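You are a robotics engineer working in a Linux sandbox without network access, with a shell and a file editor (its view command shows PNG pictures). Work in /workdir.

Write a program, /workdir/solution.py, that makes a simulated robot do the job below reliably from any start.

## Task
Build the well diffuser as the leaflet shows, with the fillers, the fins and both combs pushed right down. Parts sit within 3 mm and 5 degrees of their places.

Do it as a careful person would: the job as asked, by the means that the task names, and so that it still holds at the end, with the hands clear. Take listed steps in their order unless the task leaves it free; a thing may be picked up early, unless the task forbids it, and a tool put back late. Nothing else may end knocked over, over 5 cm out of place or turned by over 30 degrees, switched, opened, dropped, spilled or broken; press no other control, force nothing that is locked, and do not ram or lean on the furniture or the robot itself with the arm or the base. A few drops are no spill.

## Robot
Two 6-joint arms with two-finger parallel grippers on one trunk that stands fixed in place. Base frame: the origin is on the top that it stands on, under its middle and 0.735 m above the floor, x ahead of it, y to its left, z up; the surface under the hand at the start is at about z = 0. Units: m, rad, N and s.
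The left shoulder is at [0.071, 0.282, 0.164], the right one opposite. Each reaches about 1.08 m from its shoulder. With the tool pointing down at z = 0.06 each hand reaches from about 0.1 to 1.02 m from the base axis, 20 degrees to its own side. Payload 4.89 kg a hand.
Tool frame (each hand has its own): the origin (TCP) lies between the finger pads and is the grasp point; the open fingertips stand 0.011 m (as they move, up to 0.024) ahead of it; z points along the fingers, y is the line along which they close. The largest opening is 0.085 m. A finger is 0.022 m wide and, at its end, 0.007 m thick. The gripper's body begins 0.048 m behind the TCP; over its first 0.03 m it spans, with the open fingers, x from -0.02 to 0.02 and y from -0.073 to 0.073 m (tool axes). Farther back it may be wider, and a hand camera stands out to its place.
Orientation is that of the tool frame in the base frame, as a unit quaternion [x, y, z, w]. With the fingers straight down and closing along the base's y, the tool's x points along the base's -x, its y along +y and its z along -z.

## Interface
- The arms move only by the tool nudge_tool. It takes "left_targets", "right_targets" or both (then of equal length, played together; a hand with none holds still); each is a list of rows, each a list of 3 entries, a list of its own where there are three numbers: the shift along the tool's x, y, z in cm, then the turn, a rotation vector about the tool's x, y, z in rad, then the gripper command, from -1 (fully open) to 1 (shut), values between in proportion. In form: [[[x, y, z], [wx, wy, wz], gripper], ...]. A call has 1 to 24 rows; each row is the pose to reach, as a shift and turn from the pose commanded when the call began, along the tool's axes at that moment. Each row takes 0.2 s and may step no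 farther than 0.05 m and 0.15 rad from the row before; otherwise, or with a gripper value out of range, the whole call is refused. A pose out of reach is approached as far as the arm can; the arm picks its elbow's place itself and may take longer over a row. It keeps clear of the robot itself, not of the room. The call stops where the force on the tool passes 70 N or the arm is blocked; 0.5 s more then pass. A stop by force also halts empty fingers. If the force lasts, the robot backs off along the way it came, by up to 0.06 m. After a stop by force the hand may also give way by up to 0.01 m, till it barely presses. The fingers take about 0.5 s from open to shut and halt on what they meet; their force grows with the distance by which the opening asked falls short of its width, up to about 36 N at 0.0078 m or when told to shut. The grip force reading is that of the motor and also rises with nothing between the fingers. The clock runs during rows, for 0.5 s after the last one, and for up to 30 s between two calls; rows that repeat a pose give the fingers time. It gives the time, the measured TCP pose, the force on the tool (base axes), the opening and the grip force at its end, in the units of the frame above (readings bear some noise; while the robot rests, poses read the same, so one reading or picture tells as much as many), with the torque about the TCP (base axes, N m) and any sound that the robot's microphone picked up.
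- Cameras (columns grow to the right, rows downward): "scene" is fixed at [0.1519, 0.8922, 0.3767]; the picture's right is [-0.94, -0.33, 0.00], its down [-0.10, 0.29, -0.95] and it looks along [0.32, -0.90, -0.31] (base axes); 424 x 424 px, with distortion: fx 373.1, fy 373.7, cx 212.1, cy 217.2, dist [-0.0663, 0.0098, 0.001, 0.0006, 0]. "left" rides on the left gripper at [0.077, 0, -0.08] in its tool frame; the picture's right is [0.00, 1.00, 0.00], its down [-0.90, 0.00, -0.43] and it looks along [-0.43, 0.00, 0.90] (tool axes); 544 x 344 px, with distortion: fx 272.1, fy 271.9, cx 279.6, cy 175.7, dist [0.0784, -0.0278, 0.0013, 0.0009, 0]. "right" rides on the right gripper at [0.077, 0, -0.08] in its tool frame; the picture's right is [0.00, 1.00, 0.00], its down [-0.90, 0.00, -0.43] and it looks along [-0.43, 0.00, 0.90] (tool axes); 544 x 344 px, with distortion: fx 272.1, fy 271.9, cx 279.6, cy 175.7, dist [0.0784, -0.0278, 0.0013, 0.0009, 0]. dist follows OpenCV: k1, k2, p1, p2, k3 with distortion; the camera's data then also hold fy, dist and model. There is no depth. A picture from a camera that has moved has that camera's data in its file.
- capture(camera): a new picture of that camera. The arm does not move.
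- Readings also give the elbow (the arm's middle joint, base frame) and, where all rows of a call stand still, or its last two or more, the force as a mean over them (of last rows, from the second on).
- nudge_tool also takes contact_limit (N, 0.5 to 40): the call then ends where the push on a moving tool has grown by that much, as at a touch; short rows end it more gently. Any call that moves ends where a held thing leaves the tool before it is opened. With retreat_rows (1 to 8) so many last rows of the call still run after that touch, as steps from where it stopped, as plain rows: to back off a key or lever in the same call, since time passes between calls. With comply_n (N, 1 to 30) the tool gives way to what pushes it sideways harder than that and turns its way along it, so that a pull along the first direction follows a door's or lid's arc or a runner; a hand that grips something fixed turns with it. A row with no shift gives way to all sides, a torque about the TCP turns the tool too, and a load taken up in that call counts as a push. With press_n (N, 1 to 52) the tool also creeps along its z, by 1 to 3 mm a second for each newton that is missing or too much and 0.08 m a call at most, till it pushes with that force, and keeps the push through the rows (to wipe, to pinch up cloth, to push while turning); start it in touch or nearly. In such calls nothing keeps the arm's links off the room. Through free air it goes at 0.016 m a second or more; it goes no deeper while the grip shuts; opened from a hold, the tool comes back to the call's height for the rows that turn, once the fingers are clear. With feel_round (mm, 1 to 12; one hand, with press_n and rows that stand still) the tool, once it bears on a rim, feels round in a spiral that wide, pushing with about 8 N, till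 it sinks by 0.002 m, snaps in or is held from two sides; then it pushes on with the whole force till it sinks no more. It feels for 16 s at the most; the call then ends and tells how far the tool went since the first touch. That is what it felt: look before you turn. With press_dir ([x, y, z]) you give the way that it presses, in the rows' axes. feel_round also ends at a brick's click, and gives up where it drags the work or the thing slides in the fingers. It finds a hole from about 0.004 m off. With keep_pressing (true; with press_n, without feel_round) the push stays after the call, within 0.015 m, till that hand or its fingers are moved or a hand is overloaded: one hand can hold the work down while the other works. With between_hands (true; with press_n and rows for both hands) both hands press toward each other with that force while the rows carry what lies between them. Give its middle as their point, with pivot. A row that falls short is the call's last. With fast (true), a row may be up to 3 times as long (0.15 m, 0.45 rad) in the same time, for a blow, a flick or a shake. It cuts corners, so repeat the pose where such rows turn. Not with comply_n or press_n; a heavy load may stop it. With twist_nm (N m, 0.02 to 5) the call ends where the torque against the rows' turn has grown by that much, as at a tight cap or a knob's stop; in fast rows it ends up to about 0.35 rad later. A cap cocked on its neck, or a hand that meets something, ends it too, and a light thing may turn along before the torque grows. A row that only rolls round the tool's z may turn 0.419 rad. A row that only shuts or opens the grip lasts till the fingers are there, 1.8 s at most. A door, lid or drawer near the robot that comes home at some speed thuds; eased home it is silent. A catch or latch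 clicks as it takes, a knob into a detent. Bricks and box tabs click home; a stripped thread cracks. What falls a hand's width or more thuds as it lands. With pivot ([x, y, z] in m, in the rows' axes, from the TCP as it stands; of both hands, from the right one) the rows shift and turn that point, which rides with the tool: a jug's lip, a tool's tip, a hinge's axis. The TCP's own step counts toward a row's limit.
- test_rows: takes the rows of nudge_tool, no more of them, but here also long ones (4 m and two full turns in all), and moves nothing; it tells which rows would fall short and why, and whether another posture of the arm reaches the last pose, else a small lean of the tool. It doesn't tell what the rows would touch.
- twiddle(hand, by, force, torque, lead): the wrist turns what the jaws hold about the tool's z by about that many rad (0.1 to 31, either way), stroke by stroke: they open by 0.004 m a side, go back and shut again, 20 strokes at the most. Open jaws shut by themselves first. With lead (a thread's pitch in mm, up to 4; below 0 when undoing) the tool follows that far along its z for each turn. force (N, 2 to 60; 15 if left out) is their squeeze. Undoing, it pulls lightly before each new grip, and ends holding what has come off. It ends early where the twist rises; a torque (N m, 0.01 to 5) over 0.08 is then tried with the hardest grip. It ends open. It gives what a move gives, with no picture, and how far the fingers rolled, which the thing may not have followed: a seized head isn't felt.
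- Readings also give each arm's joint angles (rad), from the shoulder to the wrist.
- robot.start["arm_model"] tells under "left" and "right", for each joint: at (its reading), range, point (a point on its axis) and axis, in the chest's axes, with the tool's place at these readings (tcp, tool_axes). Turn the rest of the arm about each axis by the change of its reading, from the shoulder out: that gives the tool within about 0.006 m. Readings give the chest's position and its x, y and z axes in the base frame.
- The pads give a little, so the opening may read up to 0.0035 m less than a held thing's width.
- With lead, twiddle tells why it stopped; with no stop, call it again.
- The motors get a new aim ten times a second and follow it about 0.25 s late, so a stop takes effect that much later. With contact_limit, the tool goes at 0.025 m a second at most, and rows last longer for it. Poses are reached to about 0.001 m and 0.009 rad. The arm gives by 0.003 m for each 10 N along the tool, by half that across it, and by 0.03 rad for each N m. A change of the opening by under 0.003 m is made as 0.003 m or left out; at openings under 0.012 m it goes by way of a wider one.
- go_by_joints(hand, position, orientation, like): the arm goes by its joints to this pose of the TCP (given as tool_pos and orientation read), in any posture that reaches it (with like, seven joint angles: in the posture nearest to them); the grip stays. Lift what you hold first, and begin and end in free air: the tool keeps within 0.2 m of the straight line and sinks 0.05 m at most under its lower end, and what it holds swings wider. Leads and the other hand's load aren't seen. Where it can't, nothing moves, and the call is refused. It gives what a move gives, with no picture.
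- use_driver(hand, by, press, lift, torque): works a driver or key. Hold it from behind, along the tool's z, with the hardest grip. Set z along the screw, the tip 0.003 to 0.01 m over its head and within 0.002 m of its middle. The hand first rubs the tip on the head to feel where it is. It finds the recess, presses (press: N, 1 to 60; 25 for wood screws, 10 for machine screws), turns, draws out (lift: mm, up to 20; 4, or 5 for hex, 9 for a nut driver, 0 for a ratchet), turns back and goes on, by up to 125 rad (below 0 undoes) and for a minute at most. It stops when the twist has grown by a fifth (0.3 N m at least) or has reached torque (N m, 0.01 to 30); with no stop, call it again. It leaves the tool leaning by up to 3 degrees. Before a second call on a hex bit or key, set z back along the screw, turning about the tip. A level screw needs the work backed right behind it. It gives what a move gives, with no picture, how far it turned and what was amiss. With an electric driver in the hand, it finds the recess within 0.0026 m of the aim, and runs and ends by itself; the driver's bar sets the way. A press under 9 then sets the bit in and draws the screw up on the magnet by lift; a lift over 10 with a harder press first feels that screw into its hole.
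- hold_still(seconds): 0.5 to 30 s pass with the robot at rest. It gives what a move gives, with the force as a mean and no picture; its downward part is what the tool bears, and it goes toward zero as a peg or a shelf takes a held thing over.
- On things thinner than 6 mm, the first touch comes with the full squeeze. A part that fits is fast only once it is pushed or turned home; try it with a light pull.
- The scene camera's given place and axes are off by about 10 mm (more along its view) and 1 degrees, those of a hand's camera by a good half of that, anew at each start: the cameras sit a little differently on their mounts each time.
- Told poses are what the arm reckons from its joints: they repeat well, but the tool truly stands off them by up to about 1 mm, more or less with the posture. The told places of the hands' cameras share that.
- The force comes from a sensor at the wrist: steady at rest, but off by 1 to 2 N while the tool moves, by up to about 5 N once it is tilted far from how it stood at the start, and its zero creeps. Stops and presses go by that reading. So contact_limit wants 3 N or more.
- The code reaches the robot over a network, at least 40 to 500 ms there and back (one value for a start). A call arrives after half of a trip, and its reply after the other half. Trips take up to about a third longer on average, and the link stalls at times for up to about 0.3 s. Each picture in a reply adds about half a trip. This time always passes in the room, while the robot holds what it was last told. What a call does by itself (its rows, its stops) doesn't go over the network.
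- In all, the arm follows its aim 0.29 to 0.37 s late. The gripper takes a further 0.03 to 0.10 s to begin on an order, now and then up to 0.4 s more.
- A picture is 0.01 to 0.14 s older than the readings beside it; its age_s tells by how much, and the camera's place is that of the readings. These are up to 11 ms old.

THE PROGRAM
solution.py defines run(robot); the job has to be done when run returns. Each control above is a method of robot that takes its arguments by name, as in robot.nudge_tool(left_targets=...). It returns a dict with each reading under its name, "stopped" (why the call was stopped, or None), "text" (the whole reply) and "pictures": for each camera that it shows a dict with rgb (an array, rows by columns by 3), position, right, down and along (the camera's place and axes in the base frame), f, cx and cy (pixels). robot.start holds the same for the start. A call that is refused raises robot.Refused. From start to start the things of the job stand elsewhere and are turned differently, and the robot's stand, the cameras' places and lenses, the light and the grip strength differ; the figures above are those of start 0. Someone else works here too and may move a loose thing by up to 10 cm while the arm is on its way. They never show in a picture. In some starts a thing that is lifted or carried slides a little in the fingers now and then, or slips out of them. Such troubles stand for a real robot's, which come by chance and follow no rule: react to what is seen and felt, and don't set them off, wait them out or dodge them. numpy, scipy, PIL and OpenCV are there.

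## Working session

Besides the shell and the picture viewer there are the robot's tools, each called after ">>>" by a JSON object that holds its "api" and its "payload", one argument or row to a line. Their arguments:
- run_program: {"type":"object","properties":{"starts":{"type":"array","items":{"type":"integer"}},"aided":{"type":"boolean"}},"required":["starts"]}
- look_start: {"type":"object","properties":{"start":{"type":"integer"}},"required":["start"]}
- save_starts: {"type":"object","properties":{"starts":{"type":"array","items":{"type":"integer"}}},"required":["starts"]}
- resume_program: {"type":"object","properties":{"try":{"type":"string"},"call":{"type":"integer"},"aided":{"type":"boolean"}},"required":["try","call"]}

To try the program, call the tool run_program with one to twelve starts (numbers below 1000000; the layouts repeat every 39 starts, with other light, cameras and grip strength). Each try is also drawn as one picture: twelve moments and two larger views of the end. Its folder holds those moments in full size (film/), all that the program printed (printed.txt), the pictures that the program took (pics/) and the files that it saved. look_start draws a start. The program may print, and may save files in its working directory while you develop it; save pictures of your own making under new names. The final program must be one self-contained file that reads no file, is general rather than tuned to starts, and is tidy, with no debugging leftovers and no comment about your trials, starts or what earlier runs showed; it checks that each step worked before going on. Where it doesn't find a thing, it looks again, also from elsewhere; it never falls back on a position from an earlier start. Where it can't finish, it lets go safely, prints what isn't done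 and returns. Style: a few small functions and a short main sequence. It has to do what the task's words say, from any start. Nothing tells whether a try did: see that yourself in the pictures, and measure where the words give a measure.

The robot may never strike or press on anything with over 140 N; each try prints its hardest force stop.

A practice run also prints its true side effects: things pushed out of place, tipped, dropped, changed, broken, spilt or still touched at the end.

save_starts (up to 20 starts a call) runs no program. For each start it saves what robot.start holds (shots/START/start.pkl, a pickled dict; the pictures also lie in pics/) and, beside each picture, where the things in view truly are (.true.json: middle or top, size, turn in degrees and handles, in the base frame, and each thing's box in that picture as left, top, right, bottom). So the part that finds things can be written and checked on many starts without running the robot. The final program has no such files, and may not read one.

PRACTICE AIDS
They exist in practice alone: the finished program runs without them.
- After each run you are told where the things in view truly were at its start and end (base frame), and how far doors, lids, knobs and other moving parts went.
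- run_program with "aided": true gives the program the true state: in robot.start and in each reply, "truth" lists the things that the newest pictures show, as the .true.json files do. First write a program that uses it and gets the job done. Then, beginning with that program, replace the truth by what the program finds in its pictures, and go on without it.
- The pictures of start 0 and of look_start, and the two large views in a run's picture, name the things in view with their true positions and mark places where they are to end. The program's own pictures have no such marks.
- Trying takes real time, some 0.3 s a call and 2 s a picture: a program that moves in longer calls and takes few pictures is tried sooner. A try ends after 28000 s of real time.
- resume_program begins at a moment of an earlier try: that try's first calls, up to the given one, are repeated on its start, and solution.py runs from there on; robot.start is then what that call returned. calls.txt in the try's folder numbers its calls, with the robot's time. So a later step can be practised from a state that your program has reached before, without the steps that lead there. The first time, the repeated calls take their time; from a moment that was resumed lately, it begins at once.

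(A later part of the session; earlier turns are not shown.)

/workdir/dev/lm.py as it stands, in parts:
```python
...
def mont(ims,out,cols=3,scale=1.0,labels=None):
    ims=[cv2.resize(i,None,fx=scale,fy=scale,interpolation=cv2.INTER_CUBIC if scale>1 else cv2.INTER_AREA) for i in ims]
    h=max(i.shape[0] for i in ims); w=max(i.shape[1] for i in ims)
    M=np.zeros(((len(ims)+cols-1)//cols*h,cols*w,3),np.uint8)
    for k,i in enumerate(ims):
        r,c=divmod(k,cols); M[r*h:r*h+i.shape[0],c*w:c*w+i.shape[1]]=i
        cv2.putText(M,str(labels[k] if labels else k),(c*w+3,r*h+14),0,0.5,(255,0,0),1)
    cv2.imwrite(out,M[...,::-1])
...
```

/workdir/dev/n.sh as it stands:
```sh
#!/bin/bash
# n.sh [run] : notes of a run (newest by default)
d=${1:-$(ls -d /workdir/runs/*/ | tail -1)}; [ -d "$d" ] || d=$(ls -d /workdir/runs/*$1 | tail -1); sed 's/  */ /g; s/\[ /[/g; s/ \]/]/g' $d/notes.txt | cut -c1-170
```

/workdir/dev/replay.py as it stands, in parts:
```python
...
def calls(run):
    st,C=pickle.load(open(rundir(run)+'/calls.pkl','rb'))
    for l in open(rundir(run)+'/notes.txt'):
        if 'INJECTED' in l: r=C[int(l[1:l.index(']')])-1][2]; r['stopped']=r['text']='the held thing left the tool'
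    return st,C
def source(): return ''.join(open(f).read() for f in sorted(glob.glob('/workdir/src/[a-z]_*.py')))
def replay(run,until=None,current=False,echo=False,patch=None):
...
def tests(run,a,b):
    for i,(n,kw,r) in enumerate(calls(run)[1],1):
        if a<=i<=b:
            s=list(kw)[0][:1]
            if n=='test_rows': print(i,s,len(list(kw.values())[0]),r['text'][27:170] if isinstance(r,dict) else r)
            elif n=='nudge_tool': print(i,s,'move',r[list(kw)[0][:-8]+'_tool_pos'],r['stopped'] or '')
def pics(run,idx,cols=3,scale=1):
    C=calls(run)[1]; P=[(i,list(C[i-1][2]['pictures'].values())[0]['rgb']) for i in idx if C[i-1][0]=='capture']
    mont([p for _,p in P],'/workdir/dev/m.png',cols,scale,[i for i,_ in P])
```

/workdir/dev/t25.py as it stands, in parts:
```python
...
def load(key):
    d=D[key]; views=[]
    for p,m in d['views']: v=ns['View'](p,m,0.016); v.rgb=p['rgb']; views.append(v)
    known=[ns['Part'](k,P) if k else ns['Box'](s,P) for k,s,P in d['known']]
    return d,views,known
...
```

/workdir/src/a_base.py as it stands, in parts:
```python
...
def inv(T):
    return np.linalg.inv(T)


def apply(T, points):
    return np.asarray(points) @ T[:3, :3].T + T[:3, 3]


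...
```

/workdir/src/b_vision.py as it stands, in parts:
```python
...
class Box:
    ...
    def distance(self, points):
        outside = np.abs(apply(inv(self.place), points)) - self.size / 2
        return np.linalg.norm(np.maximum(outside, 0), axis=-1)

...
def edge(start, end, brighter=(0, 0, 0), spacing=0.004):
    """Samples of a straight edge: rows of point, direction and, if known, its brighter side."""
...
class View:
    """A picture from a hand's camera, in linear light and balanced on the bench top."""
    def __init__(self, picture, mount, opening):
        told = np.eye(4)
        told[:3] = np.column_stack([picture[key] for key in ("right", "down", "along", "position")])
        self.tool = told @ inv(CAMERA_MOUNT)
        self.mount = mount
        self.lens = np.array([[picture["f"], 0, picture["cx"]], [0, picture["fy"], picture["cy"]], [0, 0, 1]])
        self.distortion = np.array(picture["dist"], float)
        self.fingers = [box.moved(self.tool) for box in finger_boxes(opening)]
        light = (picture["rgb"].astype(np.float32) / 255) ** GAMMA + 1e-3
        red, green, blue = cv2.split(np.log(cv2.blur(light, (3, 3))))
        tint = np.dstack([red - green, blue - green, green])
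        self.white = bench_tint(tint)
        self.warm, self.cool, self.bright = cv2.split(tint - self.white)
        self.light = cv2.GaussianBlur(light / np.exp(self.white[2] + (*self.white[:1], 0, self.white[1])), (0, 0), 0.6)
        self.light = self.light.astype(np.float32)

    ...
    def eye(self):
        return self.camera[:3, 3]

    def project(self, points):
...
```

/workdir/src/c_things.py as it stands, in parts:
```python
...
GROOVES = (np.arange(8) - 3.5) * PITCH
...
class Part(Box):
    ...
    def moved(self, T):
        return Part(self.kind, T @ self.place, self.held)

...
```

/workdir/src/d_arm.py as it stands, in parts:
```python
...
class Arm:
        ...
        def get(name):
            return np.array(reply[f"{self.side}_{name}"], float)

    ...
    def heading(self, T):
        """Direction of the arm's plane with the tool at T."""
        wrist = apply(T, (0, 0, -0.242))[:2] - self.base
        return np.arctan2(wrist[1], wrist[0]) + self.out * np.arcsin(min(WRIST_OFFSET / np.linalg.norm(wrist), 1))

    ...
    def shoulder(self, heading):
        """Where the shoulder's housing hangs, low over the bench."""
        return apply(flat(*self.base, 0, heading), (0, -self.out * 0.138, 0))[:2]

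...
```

```bash
cd /workdir/dev; cat lm.py; python3 -c "
from replay import *
import cv2
out=[]
for run,idx in (('033_start2',(218,231,421)),('033_start1',(425,435,440))):
    C=calls(run)[1]
    out+=[list(C[i-1][2]['pictures'].values())[0]['rgb'] for i in idx]
mont(out,'m.png',3,1.15,[218,231,421,425,435,440])
"
```

```text
import sys,pickle,cv2,numpy as np
def mont(ims,out,cols=3,scale=1.0,labels=None):
    ims=[cv2.resize(i,None,fx=scale,fy=scale,interpolation=cv2.INTER_CUBIC if scale>1 else cv2.INTER_AREA) for i in ims]
    h=max(i.shape[0] for i in ims); w=max(i.shape[1] for i in ims)
    M=np.zeros(((len(ims)+cols-1)//cols*h,cols*w,3),np.uint8)
    for k,i in enumerate(ims):
        r,c=divmod(k,cols); M[r*h:r*h+i.shape[0],c*w:c*w+i.shape[1]]=i
        cv2.putText(M,str(labels[k] if labels else k),(c*w+3,r*h+14),0,0.5,(255,0,0),1)
    cv2.imwrite(out,M[...,::-1])
if __name__=='__main__':
    L=pickle.load(open(sys.argv[1],'rb')); sel=sys.argv[4]
    idx=[int(x) for x in sel.split(',')] if sel[0].isdigit() else [i for i,e in enumerate(L) if sel in e['tag']]
    mont([L[i]['pic']['rgb'] for i in idx],'/workdir/dev/m.png',int(sys.argv[2]),float(sys.argv[3]),[f"{i} {L[i]['tag']}" for i in idx])
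```

View /workdir/dev/m.png

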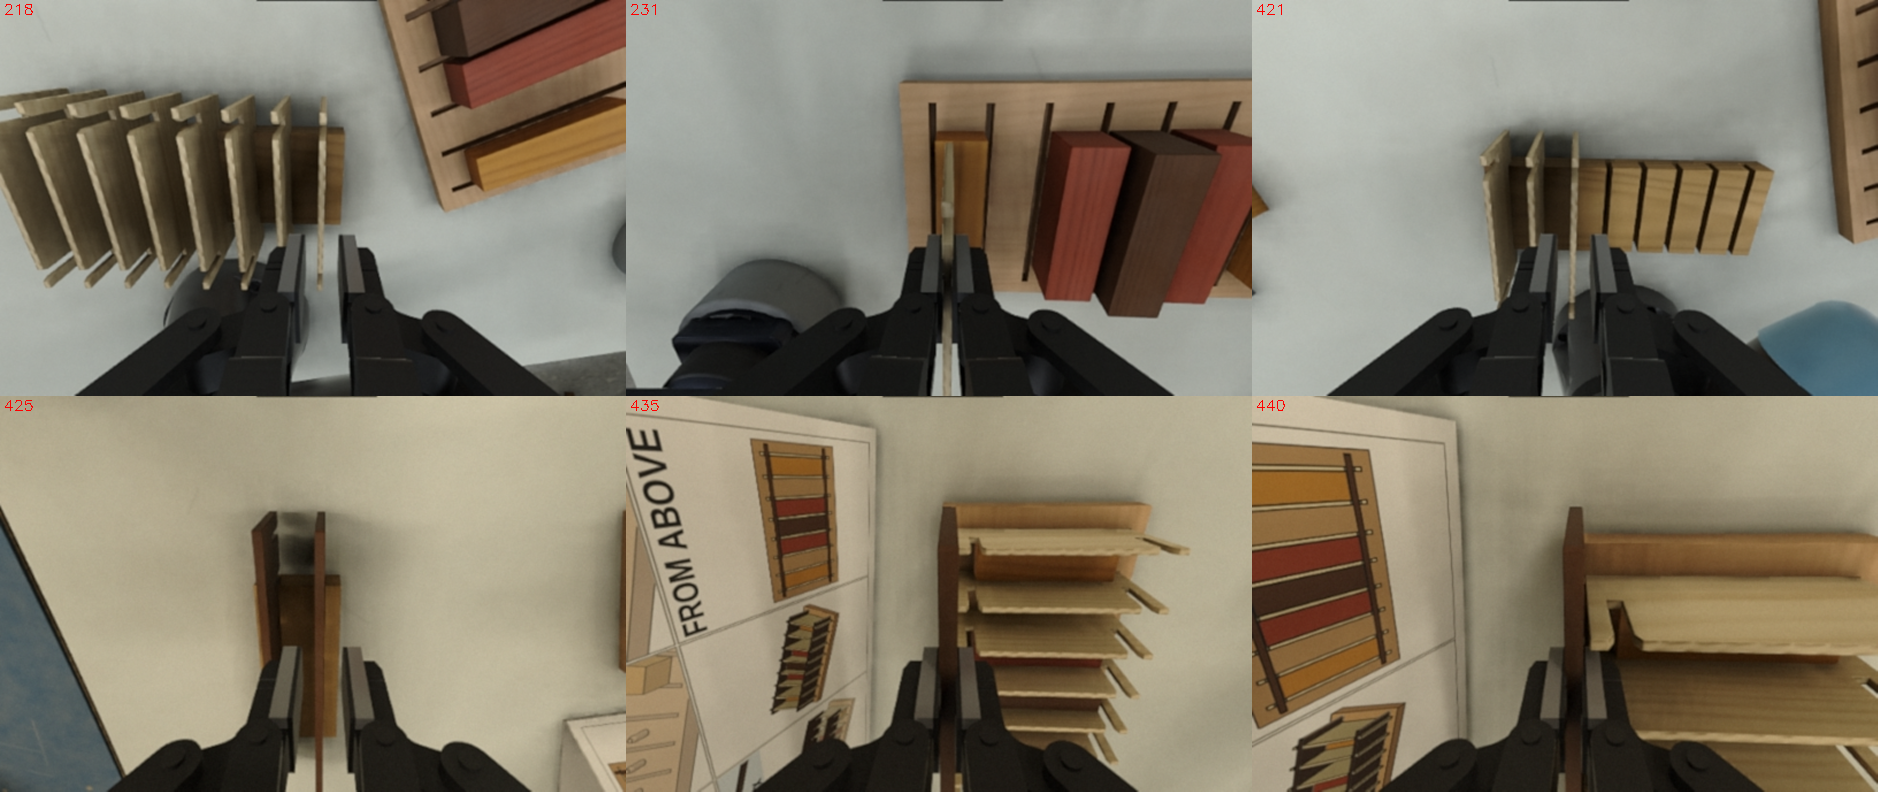

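```bash
cd /workdir/dev; ./n.sh 033_start4 | awk '/== middling/{c++} c>=2' | grep -v "stray?" | head -30; echo; for s in 8 15 26 22; do echo "--- $s"; ./n.sh 033_start$s | awk '/== comb/{c++} c>=('$s'==22?1:2)' | grep -v "stray?" | head -24; done
```

```text
[175] == middling filler left at [0.012 -0.28 0.018] grip 0 [-0.03 0. 0.021] -1.22e-16
[179] part middling filler 0.896 1 [0.2 0.1 4.4] [0.2 -1.5] -9.48
[182] pinch False [-0.1 0.4 -10.3] [-0.2 0.1 0.1]
[218] sighting middling filler 0.664 0.813 [0.012 -0.28]
[263] == middling filler left at [0.012 -0.28 0.018] grip 0 [-0.03 0. 0.021] -1.22e-16
[267] part middling filler 0.893 1 [0.2 0.1 4.7] [0.4 -1.3] -8.85
[271] pinch False [0.4 0.2 -9.7] [0. 0.1 0.3]
[307] sighting middling filler 0.666 0.78 [0.013 -0.28]
[352] == middling filler left at [0.012 -0.28 0.018] grip 0 [-0.03 0. 0.021] -1.22e-16
[356] part middling filler 0.893 1 [0.2 0.1 4.3] [0.1 -1.6] -7.98
[359] pinch False [0.6 0.4 -9.9] [-0.2 0.1 0.3]
[412] cuts [0.4, 0.08]
[412] stray 1.08 [0.012 -0.281 0.018] [0. -0. 1.]
[412] true stray off [0.128 -0.244 0.] tilt 0 mine 0 [0.0, 0.036]
[459] == middling filler left at [0.012 -0.281 0.018] grip 0 [-0.03 0. 0.021] -1.22e-16
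[465] pinch False [-0.7 -0.2 -7.3] [-0.2 0.2 -0.1]
[518] cuts [0.4, 0.08]
[518] stray 1.07 [0.012 -0.281 0.018] [0. -0. 1.]
[518] true stray off [0.063 -0.203 0.] tilt 0 mine 0 [0.0, 0.036]
[565] == middling filler left at [0.012 -0.281 0.018] grip 0 [-0.03 0. 0.021] -1.22e-16
[571] pinch False [0.2 0.3 -8.2] [-0.7 -0.1 -0.1]
[624] cuts [0.4, 0.09]
[624] stray 1.08 [0.012 -0.281 0.018] [0. -0. 1.]
[624] true stray off [0.085 -0.238 0.] tilt 0 mine 0 [0.0, 0.036]
[671] == middling filler left at [0.012 -0.281 0.018] grip 0 [-0.03 0. 0.021] -1.22e-16
[680] pinch False [-0.1 -0.3 -6.7] [-0.6 -0.3 -0.3]
[733] cuts [0.4, 0.08]
[733] stray 1.08 [0.012 -0.281 0.018] [0. -0. 1.]
[733] true stray off [0.154 -0.353 0.] tilt 0 mine 0 [0.0, 0.036]
[780] == middling filler left at [0.012 -0.281 0.018] grip 0 [-0.03 0. 0.021] -1.22e-16

--- 8
[517] == comb right at [0.328 -0.413 0.04] grip 0 [-0.068 0. 0.036] 1.22e-16
[520] part comb 0.715 0.672 [0.2 0.1 1.4] [-2.8 -0.7] 10.3
[521] move ended True [0. 0. 0.]
[522] move ended True [0. -0. 0.]
[523] move ended True [-0. 0. 0.]
[524] move ended True [0. 0. 0.]
[525] pinch True [-0.808 -0.286 -0.198] [-0.4 0.1 -0.4]
[526] gripped 0.0061
[527] move ended True [0. 0. 0.]
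[534] move ended True [-0. 0. 0.]
--- 15
[545] == comb right at [0.377 -0.453 0.04] grip 0 [0.068 -0. 0.036] -1.22e-16
[548] part comb 0.613 0.827 [0.3 0.1 1.2] [-0.322 0.772] -7.28
[552] pinch True [0.173 0.232 -0.425] [0.3 -0.4 0.]
[553] gripped 0.0059
--- 26
[542] == comb right at [0.323 -0.381 0.04] grip 0 [-0.068 0. 0.036] 1.22e-16
[546] part comb 0.671 0.967 [0.3 0.1 1.2] [-1.7 1.3] 3.34
[551] pinch True [0.089 0.219 -0.121] [0.6 0. 0.]
[552] gripped 0.0059
--- 22
[410] == comb right at [0.221 -0.299 0.04] grip 0 [-0. 0. 0.042] 1.22e-16
[414] part comb 0.563 0.957 [0.6 0.1 1.2] [-3.8 1.7] -4.81
[417] pinch True [0.291 -0.106 0.301] [-0.3 0.1 0.5]
[418] gripped 0.006
[423] board 0.25 outline 2 [-15.3 -114.8] -2.37
[425] board 0.617 outline 2 [53.6 -115.8] -22.2
[428] TEXT stopped in row 6 (right hand): the held thing left the tool; the commanded pose is now the measured one
[428] DROPPED comb [0.531 0.1 0.184]
[452] board 0.499 outline 3 [42.5 -18.1] -136
[452] cuts [0.07, 1.13]
[452] stray 0.599 [0.225 -0.3 0.026] [-0.101 0.012 -0.995]
[452] true stray off [-16.4 -34.6 14.3] tilt 0 mine 174 [0.008, 0.072]
[480] cuts [0.4, 0.4]
[480] stray 0.11 [0.224 -0.303 0.041] [-0. 0.002 1.]
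[480] true stray off [-15.3 -31.6 -1.] tilt 0 mine 0 [0.008, 0.072]
[505] cuts [0.4, 0.4]
[505] stray 0.0987 [0.228 -0.304 0.04] [0.004 -0.023 1.]
[505] true stray off [-19.2 -31. -0.4] tilt 0 mine 1 [0.008, 0.072]
```

```bash
cd /workdir/dev; python3 -c "
from replay import *
C=calls('033_start4')[1]
for i in (178,180,181,182): print(i,C[i-1][0],C[i-1][2]['stopped'],C[i-1][2]['left_tool_pos'],C[i-1][2]['left_ft_force'],C[i-1][2]['left_joint angles'],C[i-1][2]['right_joint angles'])
print('--8'); tests('033_start8',513,540)
print('--15'); tests('033_start15',553,558)
print('--26'); tests('033_start26',552,558)
print('--22'); tests('033_start22',417,429)
C=calls('033_start22')[1]
for i in range(419,429): print(i,C[i-1][0],C[i-1][2].get('right_ft_force'))
"
```

```text
178 nudge_tool None [-0.0179, -0.2856, 0.1287] [-0.4, 0.1, -0.1] [1.491, 0.585, 0.0, 1.372, 1.953, 1.569, -1.449] [-2.403, -0.063, 0.0, 1.424, 1.365, 1.567, -0.002]
180 nudge_tool None [-0.0175, -0.2868, 0.0684] [-0.4, 0.1, -0.2] [1.489, 0.649, 0.0, 1.433, 2.08, 1.569, -1.457] [-2.403, -0.063, 0.0, 1.424, 1.365, 1.567, -0.002]
181 nudge_tool None [-0.0174, -0.2868, 0.0481] [0.0, 0.1, 0.1] [1.489, 0.674, 0.0, 1.45, 2.122, 1.569, -1.457] [-2.403, -0.063, 0.0, 1.424, 1.365, 1.567, -0.002]
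182 nudge_tool None [-0.0173, -0.287, 0.049] [-0.2, 0.1, 0.1] [1.489, 0.672, 0.0, 1.449, 2.119, 1.569, -1.457] [-2.403, -0.063, 0.0, 1.424, 1.365, 1.567, -0.002]
--8
513 r move [0.2037, 0.1027, 0.1056] 
514 r move [0.2035, 0.102, 0.1058] 
515 r move [0.2032, 0.1015, 0.1252] 
516 r 15 
517 r 11 
518 r 7 
519 r move [0.2618, -0.4154, 0.1686] 
521 r move [0.2598, -0.4168, 0.1396] 
522 r move [0.2601, -0.4168, 0.131] 
523 r move [0.2588, -0.4162, 0.123] 
524 r move [0.2577, -0.4166, 0.1149] 
525 r move [0.2582, -0.4169, 0.0764] 
526 r move [0.2581, -0.4169, 0.0765] 
527 r move [0.258, -0.4168, 0.0834] 
528 r 14 : row 1 (row 1: the arm would meet the robot's body; short by 0.115 m and 0.0 rad; another posture of the arm reaches the last pose)
529 r 18 : row 1 (row 1: the arm would meet the robot's body; short by 0.115 m and 0.0 rad; another posture of the arm reaches the last pose)
530 r 16 : row 1 (row 1: the arm would meet the robot's body; short by 0.115 m and 0.0 rad; another posture of the arm reaches the last pose)
531 r 21 : row 1 (row 1: the arm would meet the robot's body; short by 0.115 m and 0.0 rad; another posture of the arm reaches the last pose)
532 r move [0.2577, -0.4168, 0.0765] stopped in row 4 (right hand): the force on the tool changed by as much as was asked; the commanded pose now lies on the row's line, as far along as the tool got
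533 r move [0.2577, -0.4168, 0.0765] 
534 r move [0.2577, -0.417, 0.084] 
535 r 6 : row 1, 2 (row 1: the arm would meet the robot's body; short by 0.214 m and 0.0 rad; another posture of the arm reaches the last pose)
536 r 13 : row 1 (row 1: the arm would meet the robot's body; short by 0.214 m and 0.0 rad; another posture of the arm reaches the last pose)
537 r 6 : row 1, 2 (row 1: the arm would meet the robot's body; short by 0.114 m and 0.0 rad; another posture of the arm reaches the last pose)
538 r 13 : row 1 (row 1: the arm would meet the robot's body; short by 0.114 m and 0.0 rad; another posture of the arm reaches the last pose)
539 r 6 : row 1, 2 (row 1: the arm would meet the robot's body; short by 0.333 m and 0.0 rad; another posture of the arm reaches the last pose)
540 r 13 : row 1, 2 (row 1: the arm would meet the robot's body; short by 0.333 m and 0.0 rad; another posture of the arm reaches the last pose)
--15
553 r move [0.311, -0.4369, 0.077] 
554 r move [0.3107, -0.4369, 0.1016] 
555 r 14 
556 r move [0.3111, -0.4372, 0.077] stopped in row 7 (right hand): the force on the tool changed by as much as was asked; the commanded pose now lies on the row's line, as far along as the tool got
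557 r move [0.311, -0.4372, 0.0769] 
558 r move [0.3108, -0.4369, 0.167] 
--26
552 r move [0.392, -0.3907, 0.0762] 
553 r move [0.3916, -0.3906, 0.101] 
554 r 16 
555 r move [0.3927, -0.3908, 0.0763] stopped in row 8 (right hand): the force on the tool changed by as much as was asked; the commanded pose now lies on the row's line, as far along as the tool got
556 r move [0.3927, -0.3908, 0.0763] 
557 r move [0.3922, -0.3905, 0.166] 
558 r 6 
--22
417 r move [0.2254, -0.3018, 0.0824] 
418 r move [0.2255, -0.3018, 0.0824] 
419 r move [0.2254, -0.3018, 0.1065] 
420 r 14 
421 r 6 
422 r move [0.418, 0.0428, 0.1928] 
424 r move [0.4194, 0.0428, 0.3448] 
426 r move [0.4189, 0.0413, 0.1882] 
427 r 4 
428 r move [0.5312, 0.0999, 0.1848] stopped in row 6 (right hand): the held thing left the tool; the commanded pose is now the measured one
429 r move [0.5307, 0.0998, 0.2348] 
419 nudge_tool [-1.3, 0.4, -3.5]
420 test_rows None
421 test_rows None
422 nudge_tool [-4.1, -8.9, 19.4]
423 capture None
424 nudge_tool [0.1, -0.1, -0.6]
425 capture None
426 nudge_tool [0.0, -5.8, 7.7]
427 test_rows None
428 nudge_tool [-0.2, -0.2, 0.4]
```

View /workdir/runs/033_start22/film.png

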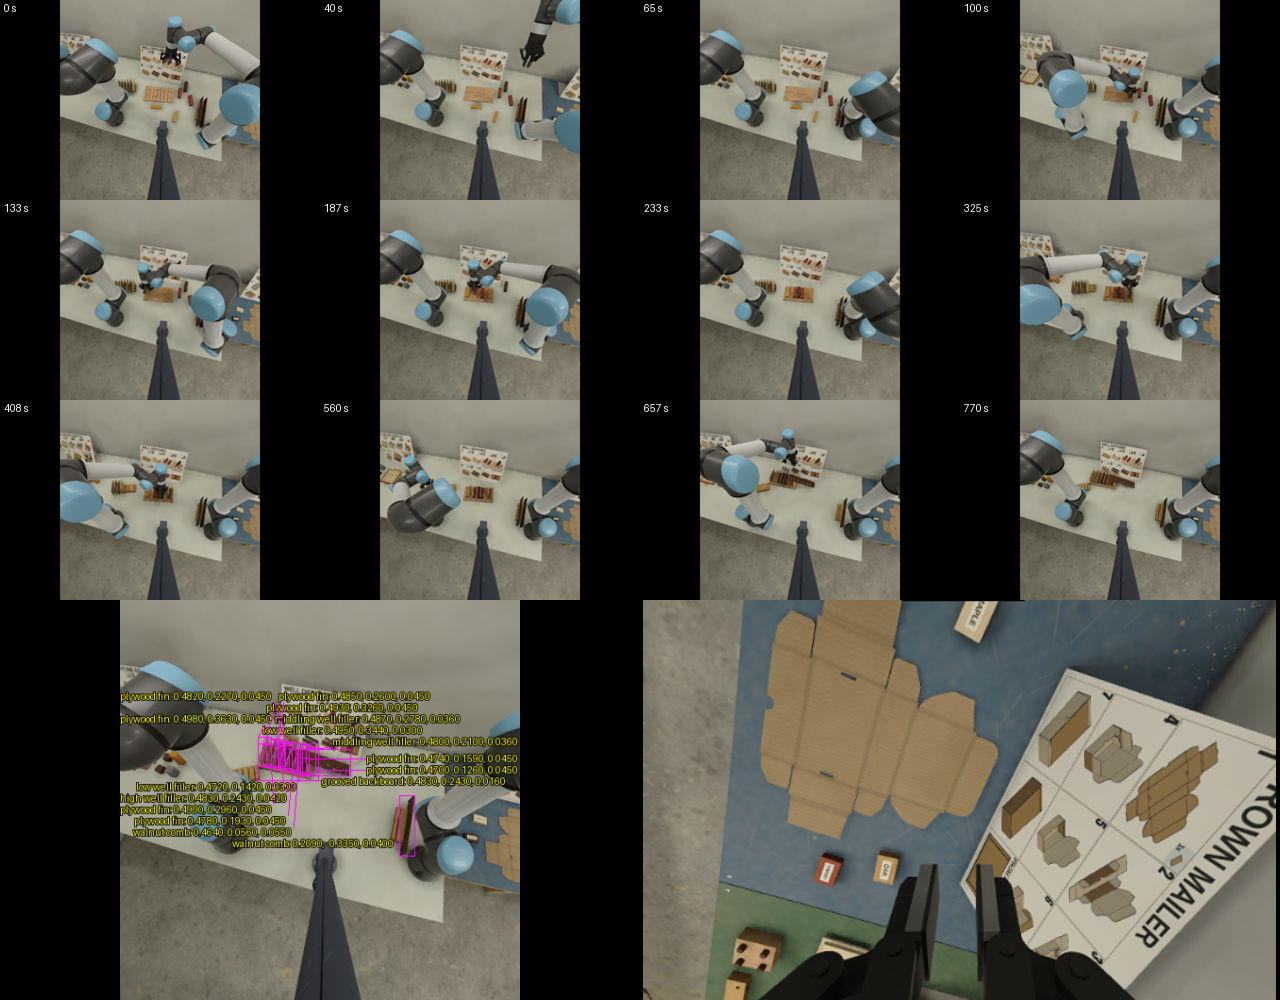

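```bash
cd /workdir/dev; python3 -c "
from replay import *
C=calls('033_start4')[1]
print(C[180][2]['text'][:400]); tests('033_start4',174,178)
C=calls('033_start22')[1]
for i in (414,423,425):
    print(i,[(t['centre'],t['tilt'],t['foot_top_z']) for t in C[i-1][2]['truth'] if 'comb' in t['name'] or 'board' in t['name']])
print(C[421][2]['text'][:600])
pics('033_start22',(414,423,425),3,1)
for run,n in (('033_start15',555),('033_start26',554)):
    def patch(ns):
        B=ns['Bench']; old=B.load_free
        def lf(self,arm,way,load):
            ok=old(self,arm,way,load)
            if not ok:
                other=self.other(arm)
                for T in way:
                    box=load.moved(T); cols=[ns['MAST'],arm.base,other.base,other.shoulder(other.heading(other.tool)),arm.shoulder(arm.heading(T))]
                    print(ns['R'].i,T[:3,3],round(ns['yaw_of'](T),2),box.distance([(*s,box.place[2,3]) for s in cols]).round(3))
            return ok
        B.load_free=lf
    np.set_printoptions(precision=3)
    replay(run,until=n+2,patch=patch)
"
```

```text
time: 242.5
left_tool_pos: [-0.0174, -0.2868, 0.0481]
left_orientation: [0.995, 0.098, -0.001, -0.001]
left_ft_force: [0.0, 0.1, 0.1]
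left_torque: [-0.03, 0.0, 0.02]
left_grip_width: 0.0391
left_grasp_force: 0.0
left_joint angles: [1.489, 0.674, 0.0, 1.45, 2.122, 1.569, -1.457]
left_elbow: [0.075, 0.1552, 0.4959]
left hand out of reach, approached as far as the arm can: row 7 (row 7: the arm would
174 l 16 
175 l 16 
176 l 8 
177 l move [0.3305, 0.2497, 0.2912] 
178 l move [-0.0179, -0.2856, 0.1287] 
414 [([0.345, 0.075, 0.016], 0, [0.0, 0.032]), ([0.215, -0.3, 0.04], 0, [0.008, 0.072]), ([0.209, -0.335, 0.04], 0, [0.008, 0.072])]
423 [([0.457, 0.166, 0.016], 0, [0.0, 0.032]), ([0.414, 0.038, 0.149], 37, [0.046, 0.253]), ([0.209, -0.335, 0.04], 0, [0.008, 0.072])]
425 [([0.458, 0.167, 0.016], 0, [0.0, 0.032]), ([0.419, 0.039, 0.301], 36, [0.197, 0.405]), ([0.209, -0.335, 0.04], 0, [0.008, 0.072])]
time: 630.5
left_tool_pos: [0.314, 0.8269, 0.4209]
left_orientation: [-0.605, 0.797, 0.003, -0.001]
left_ft_force: [0.0, -0.4, -0.6]
left_torque: [0.06, 0.0, 0.02]
left_grip_width: 0.014
left_grasp_force: 0.0
left_joint angles: [-1.293, -0.058, 0.0, 1.436, 1.381, 1.576, 0.005]
left_elbow: [0.06, 0.395, 0.5879]
right_tool_pos: [0.418, 0.0428, 0.1928]
right_orientation: [0.725, -0.688, -0.013, 0.005]
right_ft_force: [-4.1, -8.9, 19.4]
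right_torque: [0.15, 0.87, 0.46]
right_grip_width: 0.0085
right_grasp_force: 37.7
right_joint angles: [0.67, 0.251, 0.0, 1.684, 1.92, 1.546, -0.953]
right_elbow: [
555 [ 0.312 -0.437  0.202] -0.25 [0.487 0.188 0.859 0.803 0.154]
555 [ 0.353 -0.292  0.202] -0.27 [0.399 0.271 0.729 0.662 0.227]
555 [ 0.264 -0.173  0.202] -0.29 [0.253 0.298 0.589 0.535 0.244]
555 [ 0.18  -0.114  0.202] -0.32 [0.15  0.325 0.514 0.479 0.273]
555 [ 0.136 -0.006  0.202] -0.34 [0.075 0.413 0.402 0.383 0.389]
555 [ 0.136 -0.006  0.179] -0.34 [0.075 0.413 0.402 0.383 0.389]
555 [ 0.312 -0.437  0.202] -0.25 [0.487 0.188 0.859 0.803 0.154]
555 [ 0.37  -0.342  0.219] -0.07 [0.453 0.258 0.794 0.726 0.226]
555 [ 0.372 -0.261  0.236] 0.12 [0.407 0.289 0.729 0.659 0.259]
555 [ 0.403 -0.174  0.252] 0.3 [0.389 0.36  0.671 0.591 0.335]
555 [ 0.403 -0.174  0.252] 0.3 [0.389 0.36  0.671 0.591 0.335]
555 [ 0.403 -0.174  0.252] 0.3 [0.389 0.36  0.671 0.591 0.335]
555 [ 0.314 -0.118  0.236] 0.09 [0.277 0.349 0.573 0.507 0.312]
555 [ 0.225 -0.062  0.219] -0.13 [0.169 0.377 0.482 0.435 0.332]
555 [ 0.136 -0.006  0.202] -0.34 [0.075 0.413 0.402 0.383 0.389]
555 [ 0.136 -0.006  0.179] -0.34 [0.075 0.413 0.402 0.383 0.389]
Not finished: the comb cannot be carried to the board. Still to go in: comb
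554 [ 0.392 -0.391  0.202] 3.02 [0.412 0.141 0.795 0.748 0.116]
554 [ 0.361 -0.311  0.202] -2.71 [0.431 0.12  0.786 0.701 0.153]
554 [ 0.317 -0.229  0.202] -2.15 [0.388 0.146 0.66  0.578 0.205]
554 [ 0.256 -0.166  0.202] -1.6 [0.274 0.195 0.556 0.488 0.253]
554 [ 0.21  -0.09   0.202] -1.04 [0.179 0.293 0.469 0.417 0.325]
554 [ 0.165 -0.015  0.202] -0.49 [0.107 0.404 0.405 0.375 0.391]
554 [0.12  0.06  0.202] 0.07 [0.076 0.473 0.36  0.315 0.435]
554 [0.119 0.06  0.179] 0.07 [0.076 0.473 0.36  0.315 0.435]
554 [ 0.392 -0.391  0.202] 3.02 [0.412 0.141 0.795 0.748 0.116]
554 [ 0.394 -0.355  0.21 ] -2.67 [0.492 0.155 0.839 0.751 0.202]
554 [ 0.395 -0.319  0.219] -2.07 [0.498 0.247 0.772 0.684 0.296]
554 [ 0.397 -0.282  0.227] -1.48 [0.445 0.345 0.718 0.633 0.334]
554 [ 0.399 -0.246  0.235] -0.89 [0.407 0.37  0.684 0.601 0.323]
554 [ 0.401 -0.21   0.244] -0.29 [0.388 0.358 0.67  0.59  0.32 ]
554 [ 0.403 -0.174  0.252] 0.3 [0.389 0.36  0.671 0.591 0.335]
554 [ 0.403 -0.174  0.252] 0.3 [0.389 0.36  0.671 0.591 0.335]
554 [ 0.403 -0.174  0.252] 0.3 [0.389 0.36  0.671 0.591 0.335]
554 [ 0.332 -0.115  0.239] 0.24 [0.297 0.355 0.586 0.515 0.322]
554 [ 0.261 -0.057  0.227] 0.18 [0.207 0.375 0.505 0.443 0.337]
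554 [0.19  0.001 0.214] 0.12 [0.126 0.416 0.429 0.376 0.377]
554 [0.12  0.06  0.202] 0.07 [0.076 0.473 0.36  0.315 0.435]
554 [0.119 0.06  0.179] 0.07 [0.076 0.473 0.36  0.315 0.435]
Not finished: the comb cannot be carried to the board. Still to go in: comb
```

View /workdir/dev/m.png

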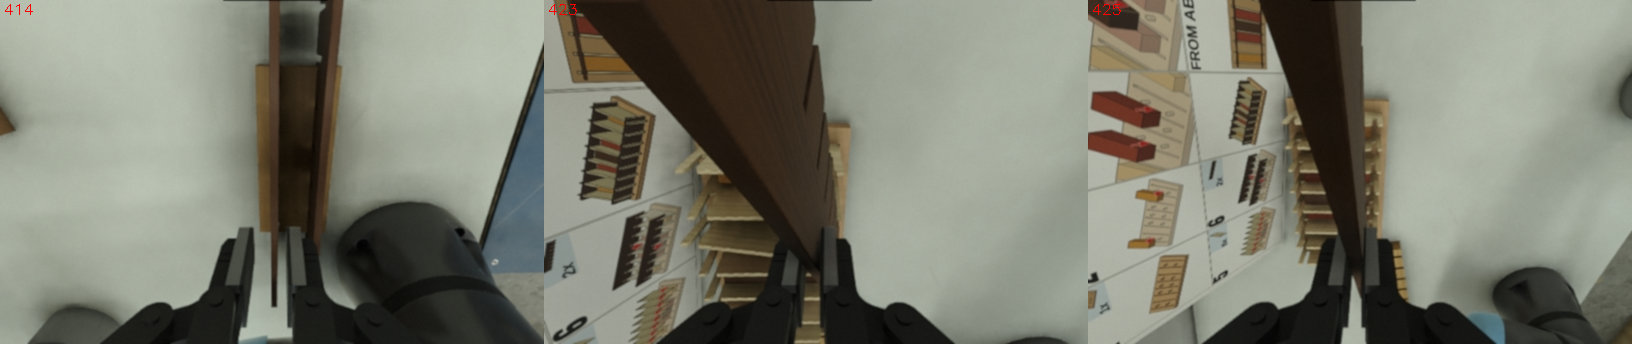

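```bash
cd /workdir/dev; cat > tv.py <<'E'
"""collect sight_part / sits pictures of thin parts"""
from replay import *
import copy
out=[]
for d in sorted(glob.glob('/workdir/runs/02[78]_*')+glob.glob('/workdir/runs/033_*')):
    run=os.path.basename(d); C=calls(run)[1]
    def patch(ns):
        B=ns['Bench']; sp=B.sight_part; si=ns['sits']
        def rec(tag,bench,view,kind,place):
            r=C[view.call-1][2]; side=list(r['pictures'])[0]
            arm=[a for a in bench.arms if a.side==side][0]
            out.append(dict(run=run,tag=tag,call=view.call,pic=r['pictures'][side],mount=view.mount,width=arm.width,kind=kind,place=place.copy(),board=bench.board.copy(),
               fitted=[(p.kind,p.place) for p in bench.fitted],loose=[(p.kind,p.place.copy()) for p in bench.loose],stands={k:(b.size,b.place) for k,b in bench.stands.items()},truth=r.get('truth',[])))
        def sp2(self,view,part):
            if part.thin: rec('pick',self,view,part.kind,part.place)
            return sp(self,view,part)
        def si2(bench,view,kind,side):
            ok=si(bench,view,kind,side)
            if kind in('fin','comb'): rec('sits',bench,view,kind,side)
            return ok
        B.sight_part=sp2; ns['sits']=si2
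    try: replay(run,patch=patch)
    except Exception as e: print(run,repr(e))
    print(run,len(out),flush=True)
pickle.dump(out,open('tv.pkl','wb'))
E
time python3 tv.py 2>&1 | grep -v "Not fin" | tr '\n' ';'
```

```text
Still running in the background as job /tmp/bash_jobs.1000/8d26d99c19fe (pid 6902).
```

```bash
cd /workdir/dev; cat /tmp/bash_jobs.1000/8d26d99c19fe/stdout | tail -c 400; echo; cat > tv2.py <<'E'
from replay import *
import cv2
ns={'note':lambda *a:None}; exec(source(),ns); globals().update({k:v for k,v in ns.items() if k not in('run',)})
D=pickle.load(open('tv.pkl','rb'))
def view_of(d): v=View(d['pic'],d['mount'],d['width']); v.rgb=d['pic']['rgb']; return v
def true_part(d,place):
    T=[t for t in d['truth'] if d['kind'] in t['name'] and 'holder' not in t['name']]
    return min(T,key=lambda t:np.linalg.norm(t['centre']-place[:3,3])) if T else None
def pairs(tag):
    for i,d in enumerate(D):
        if d['tag']!=tag: continue
        P=d['place'] if tag=='pick' else d['board']@d['place']
        best=None
        for e in D:
            if e['run']==d['run'] and e['tag']==tag and e['kind']==d['kind'] and (e['call']<d['call'] if tag=='pick' else e['call']>d['call']):
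                off=abs(apply(inv(P),e['pic']['position'])[1])
                if (0.06 if d['kind']=='fin' else 0.03)<off<0.115 and (best is None or abs(off-0.085)<best[0]): best=abs(off-0.085),e
        if best: yield d,best[1],P
def draw(v,samples,place,col):
    im=cv2.resize(v.rgb,None,fx=3,fy=3,interpolation=cv2.INTER_CUBIC) if not hasattr(v,'im') else v.im
    for p in v.project(apply(place,samples[:,:3])): cv2.circle(im,tuple((p*3+1).round().astype(int)),1,col,-1)
    v.im=im
if __name__=='__main__':
    for tag in('pick','sits'): print(tag,len([1 for d in D if d['tag']==tag]),len(list(pairs(tag))))
    ims=[]
    for tag,kind,n in (('pick','fin',3),('pick','comb',2),('sits','fin',10),('sits','comb',1)):
        d,e,P=[p for p in pairs(tag) if p[0]['kind']==kind][n]
        v=view_of(e); part=Part(kind,P); eye=apply(inv(P),v.eye); f=np.sign(eye[1])*part.size[1]/2; x,_,z=part.size/2
        walls=[(s*at,0.008,0.031) for s in(-1,1) for at in(0.0506,0.0574)] if kind=='fin' else [(at+s*0.0024,-0.026,-0.002) for at in GROOVES for s in(-1,1)]
        S=np.vstack([edge((at,f,a),(at,f,b),spacing=0.003) for at,a,b in walls+[(-x,-z,z),(x,-z,z)]])
        draw(v,S,P,(0,255,0)); c=(v.project(P[:3,3])*3).astype(int); x0=int(np.clip(c[0]-220,0,1632-440)); ims.append(v.im[:,x0:x0+440])
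    mont(ims,'m.png',4,1)
E
python3 tv2.py
```

```text
 29;027_start2 29;027_start3 46;027_start6 66;027_start8 83;028_start1 84;028_start10 104;028_start11 124;028_start19 124;028_start2 124;028_start3 144;028_start5 164;028_start7 164;028_start8 164;028_start9 164;033_start1 181;033_start15 200;033_start19 220;033_start2 233;033_start20 253;033_start22 270;033_start24 290;033_start26 309;033_start32 329;033_start35 349;033_start4 349;033_start8 368;
pick 189 110
sits 179 125
```

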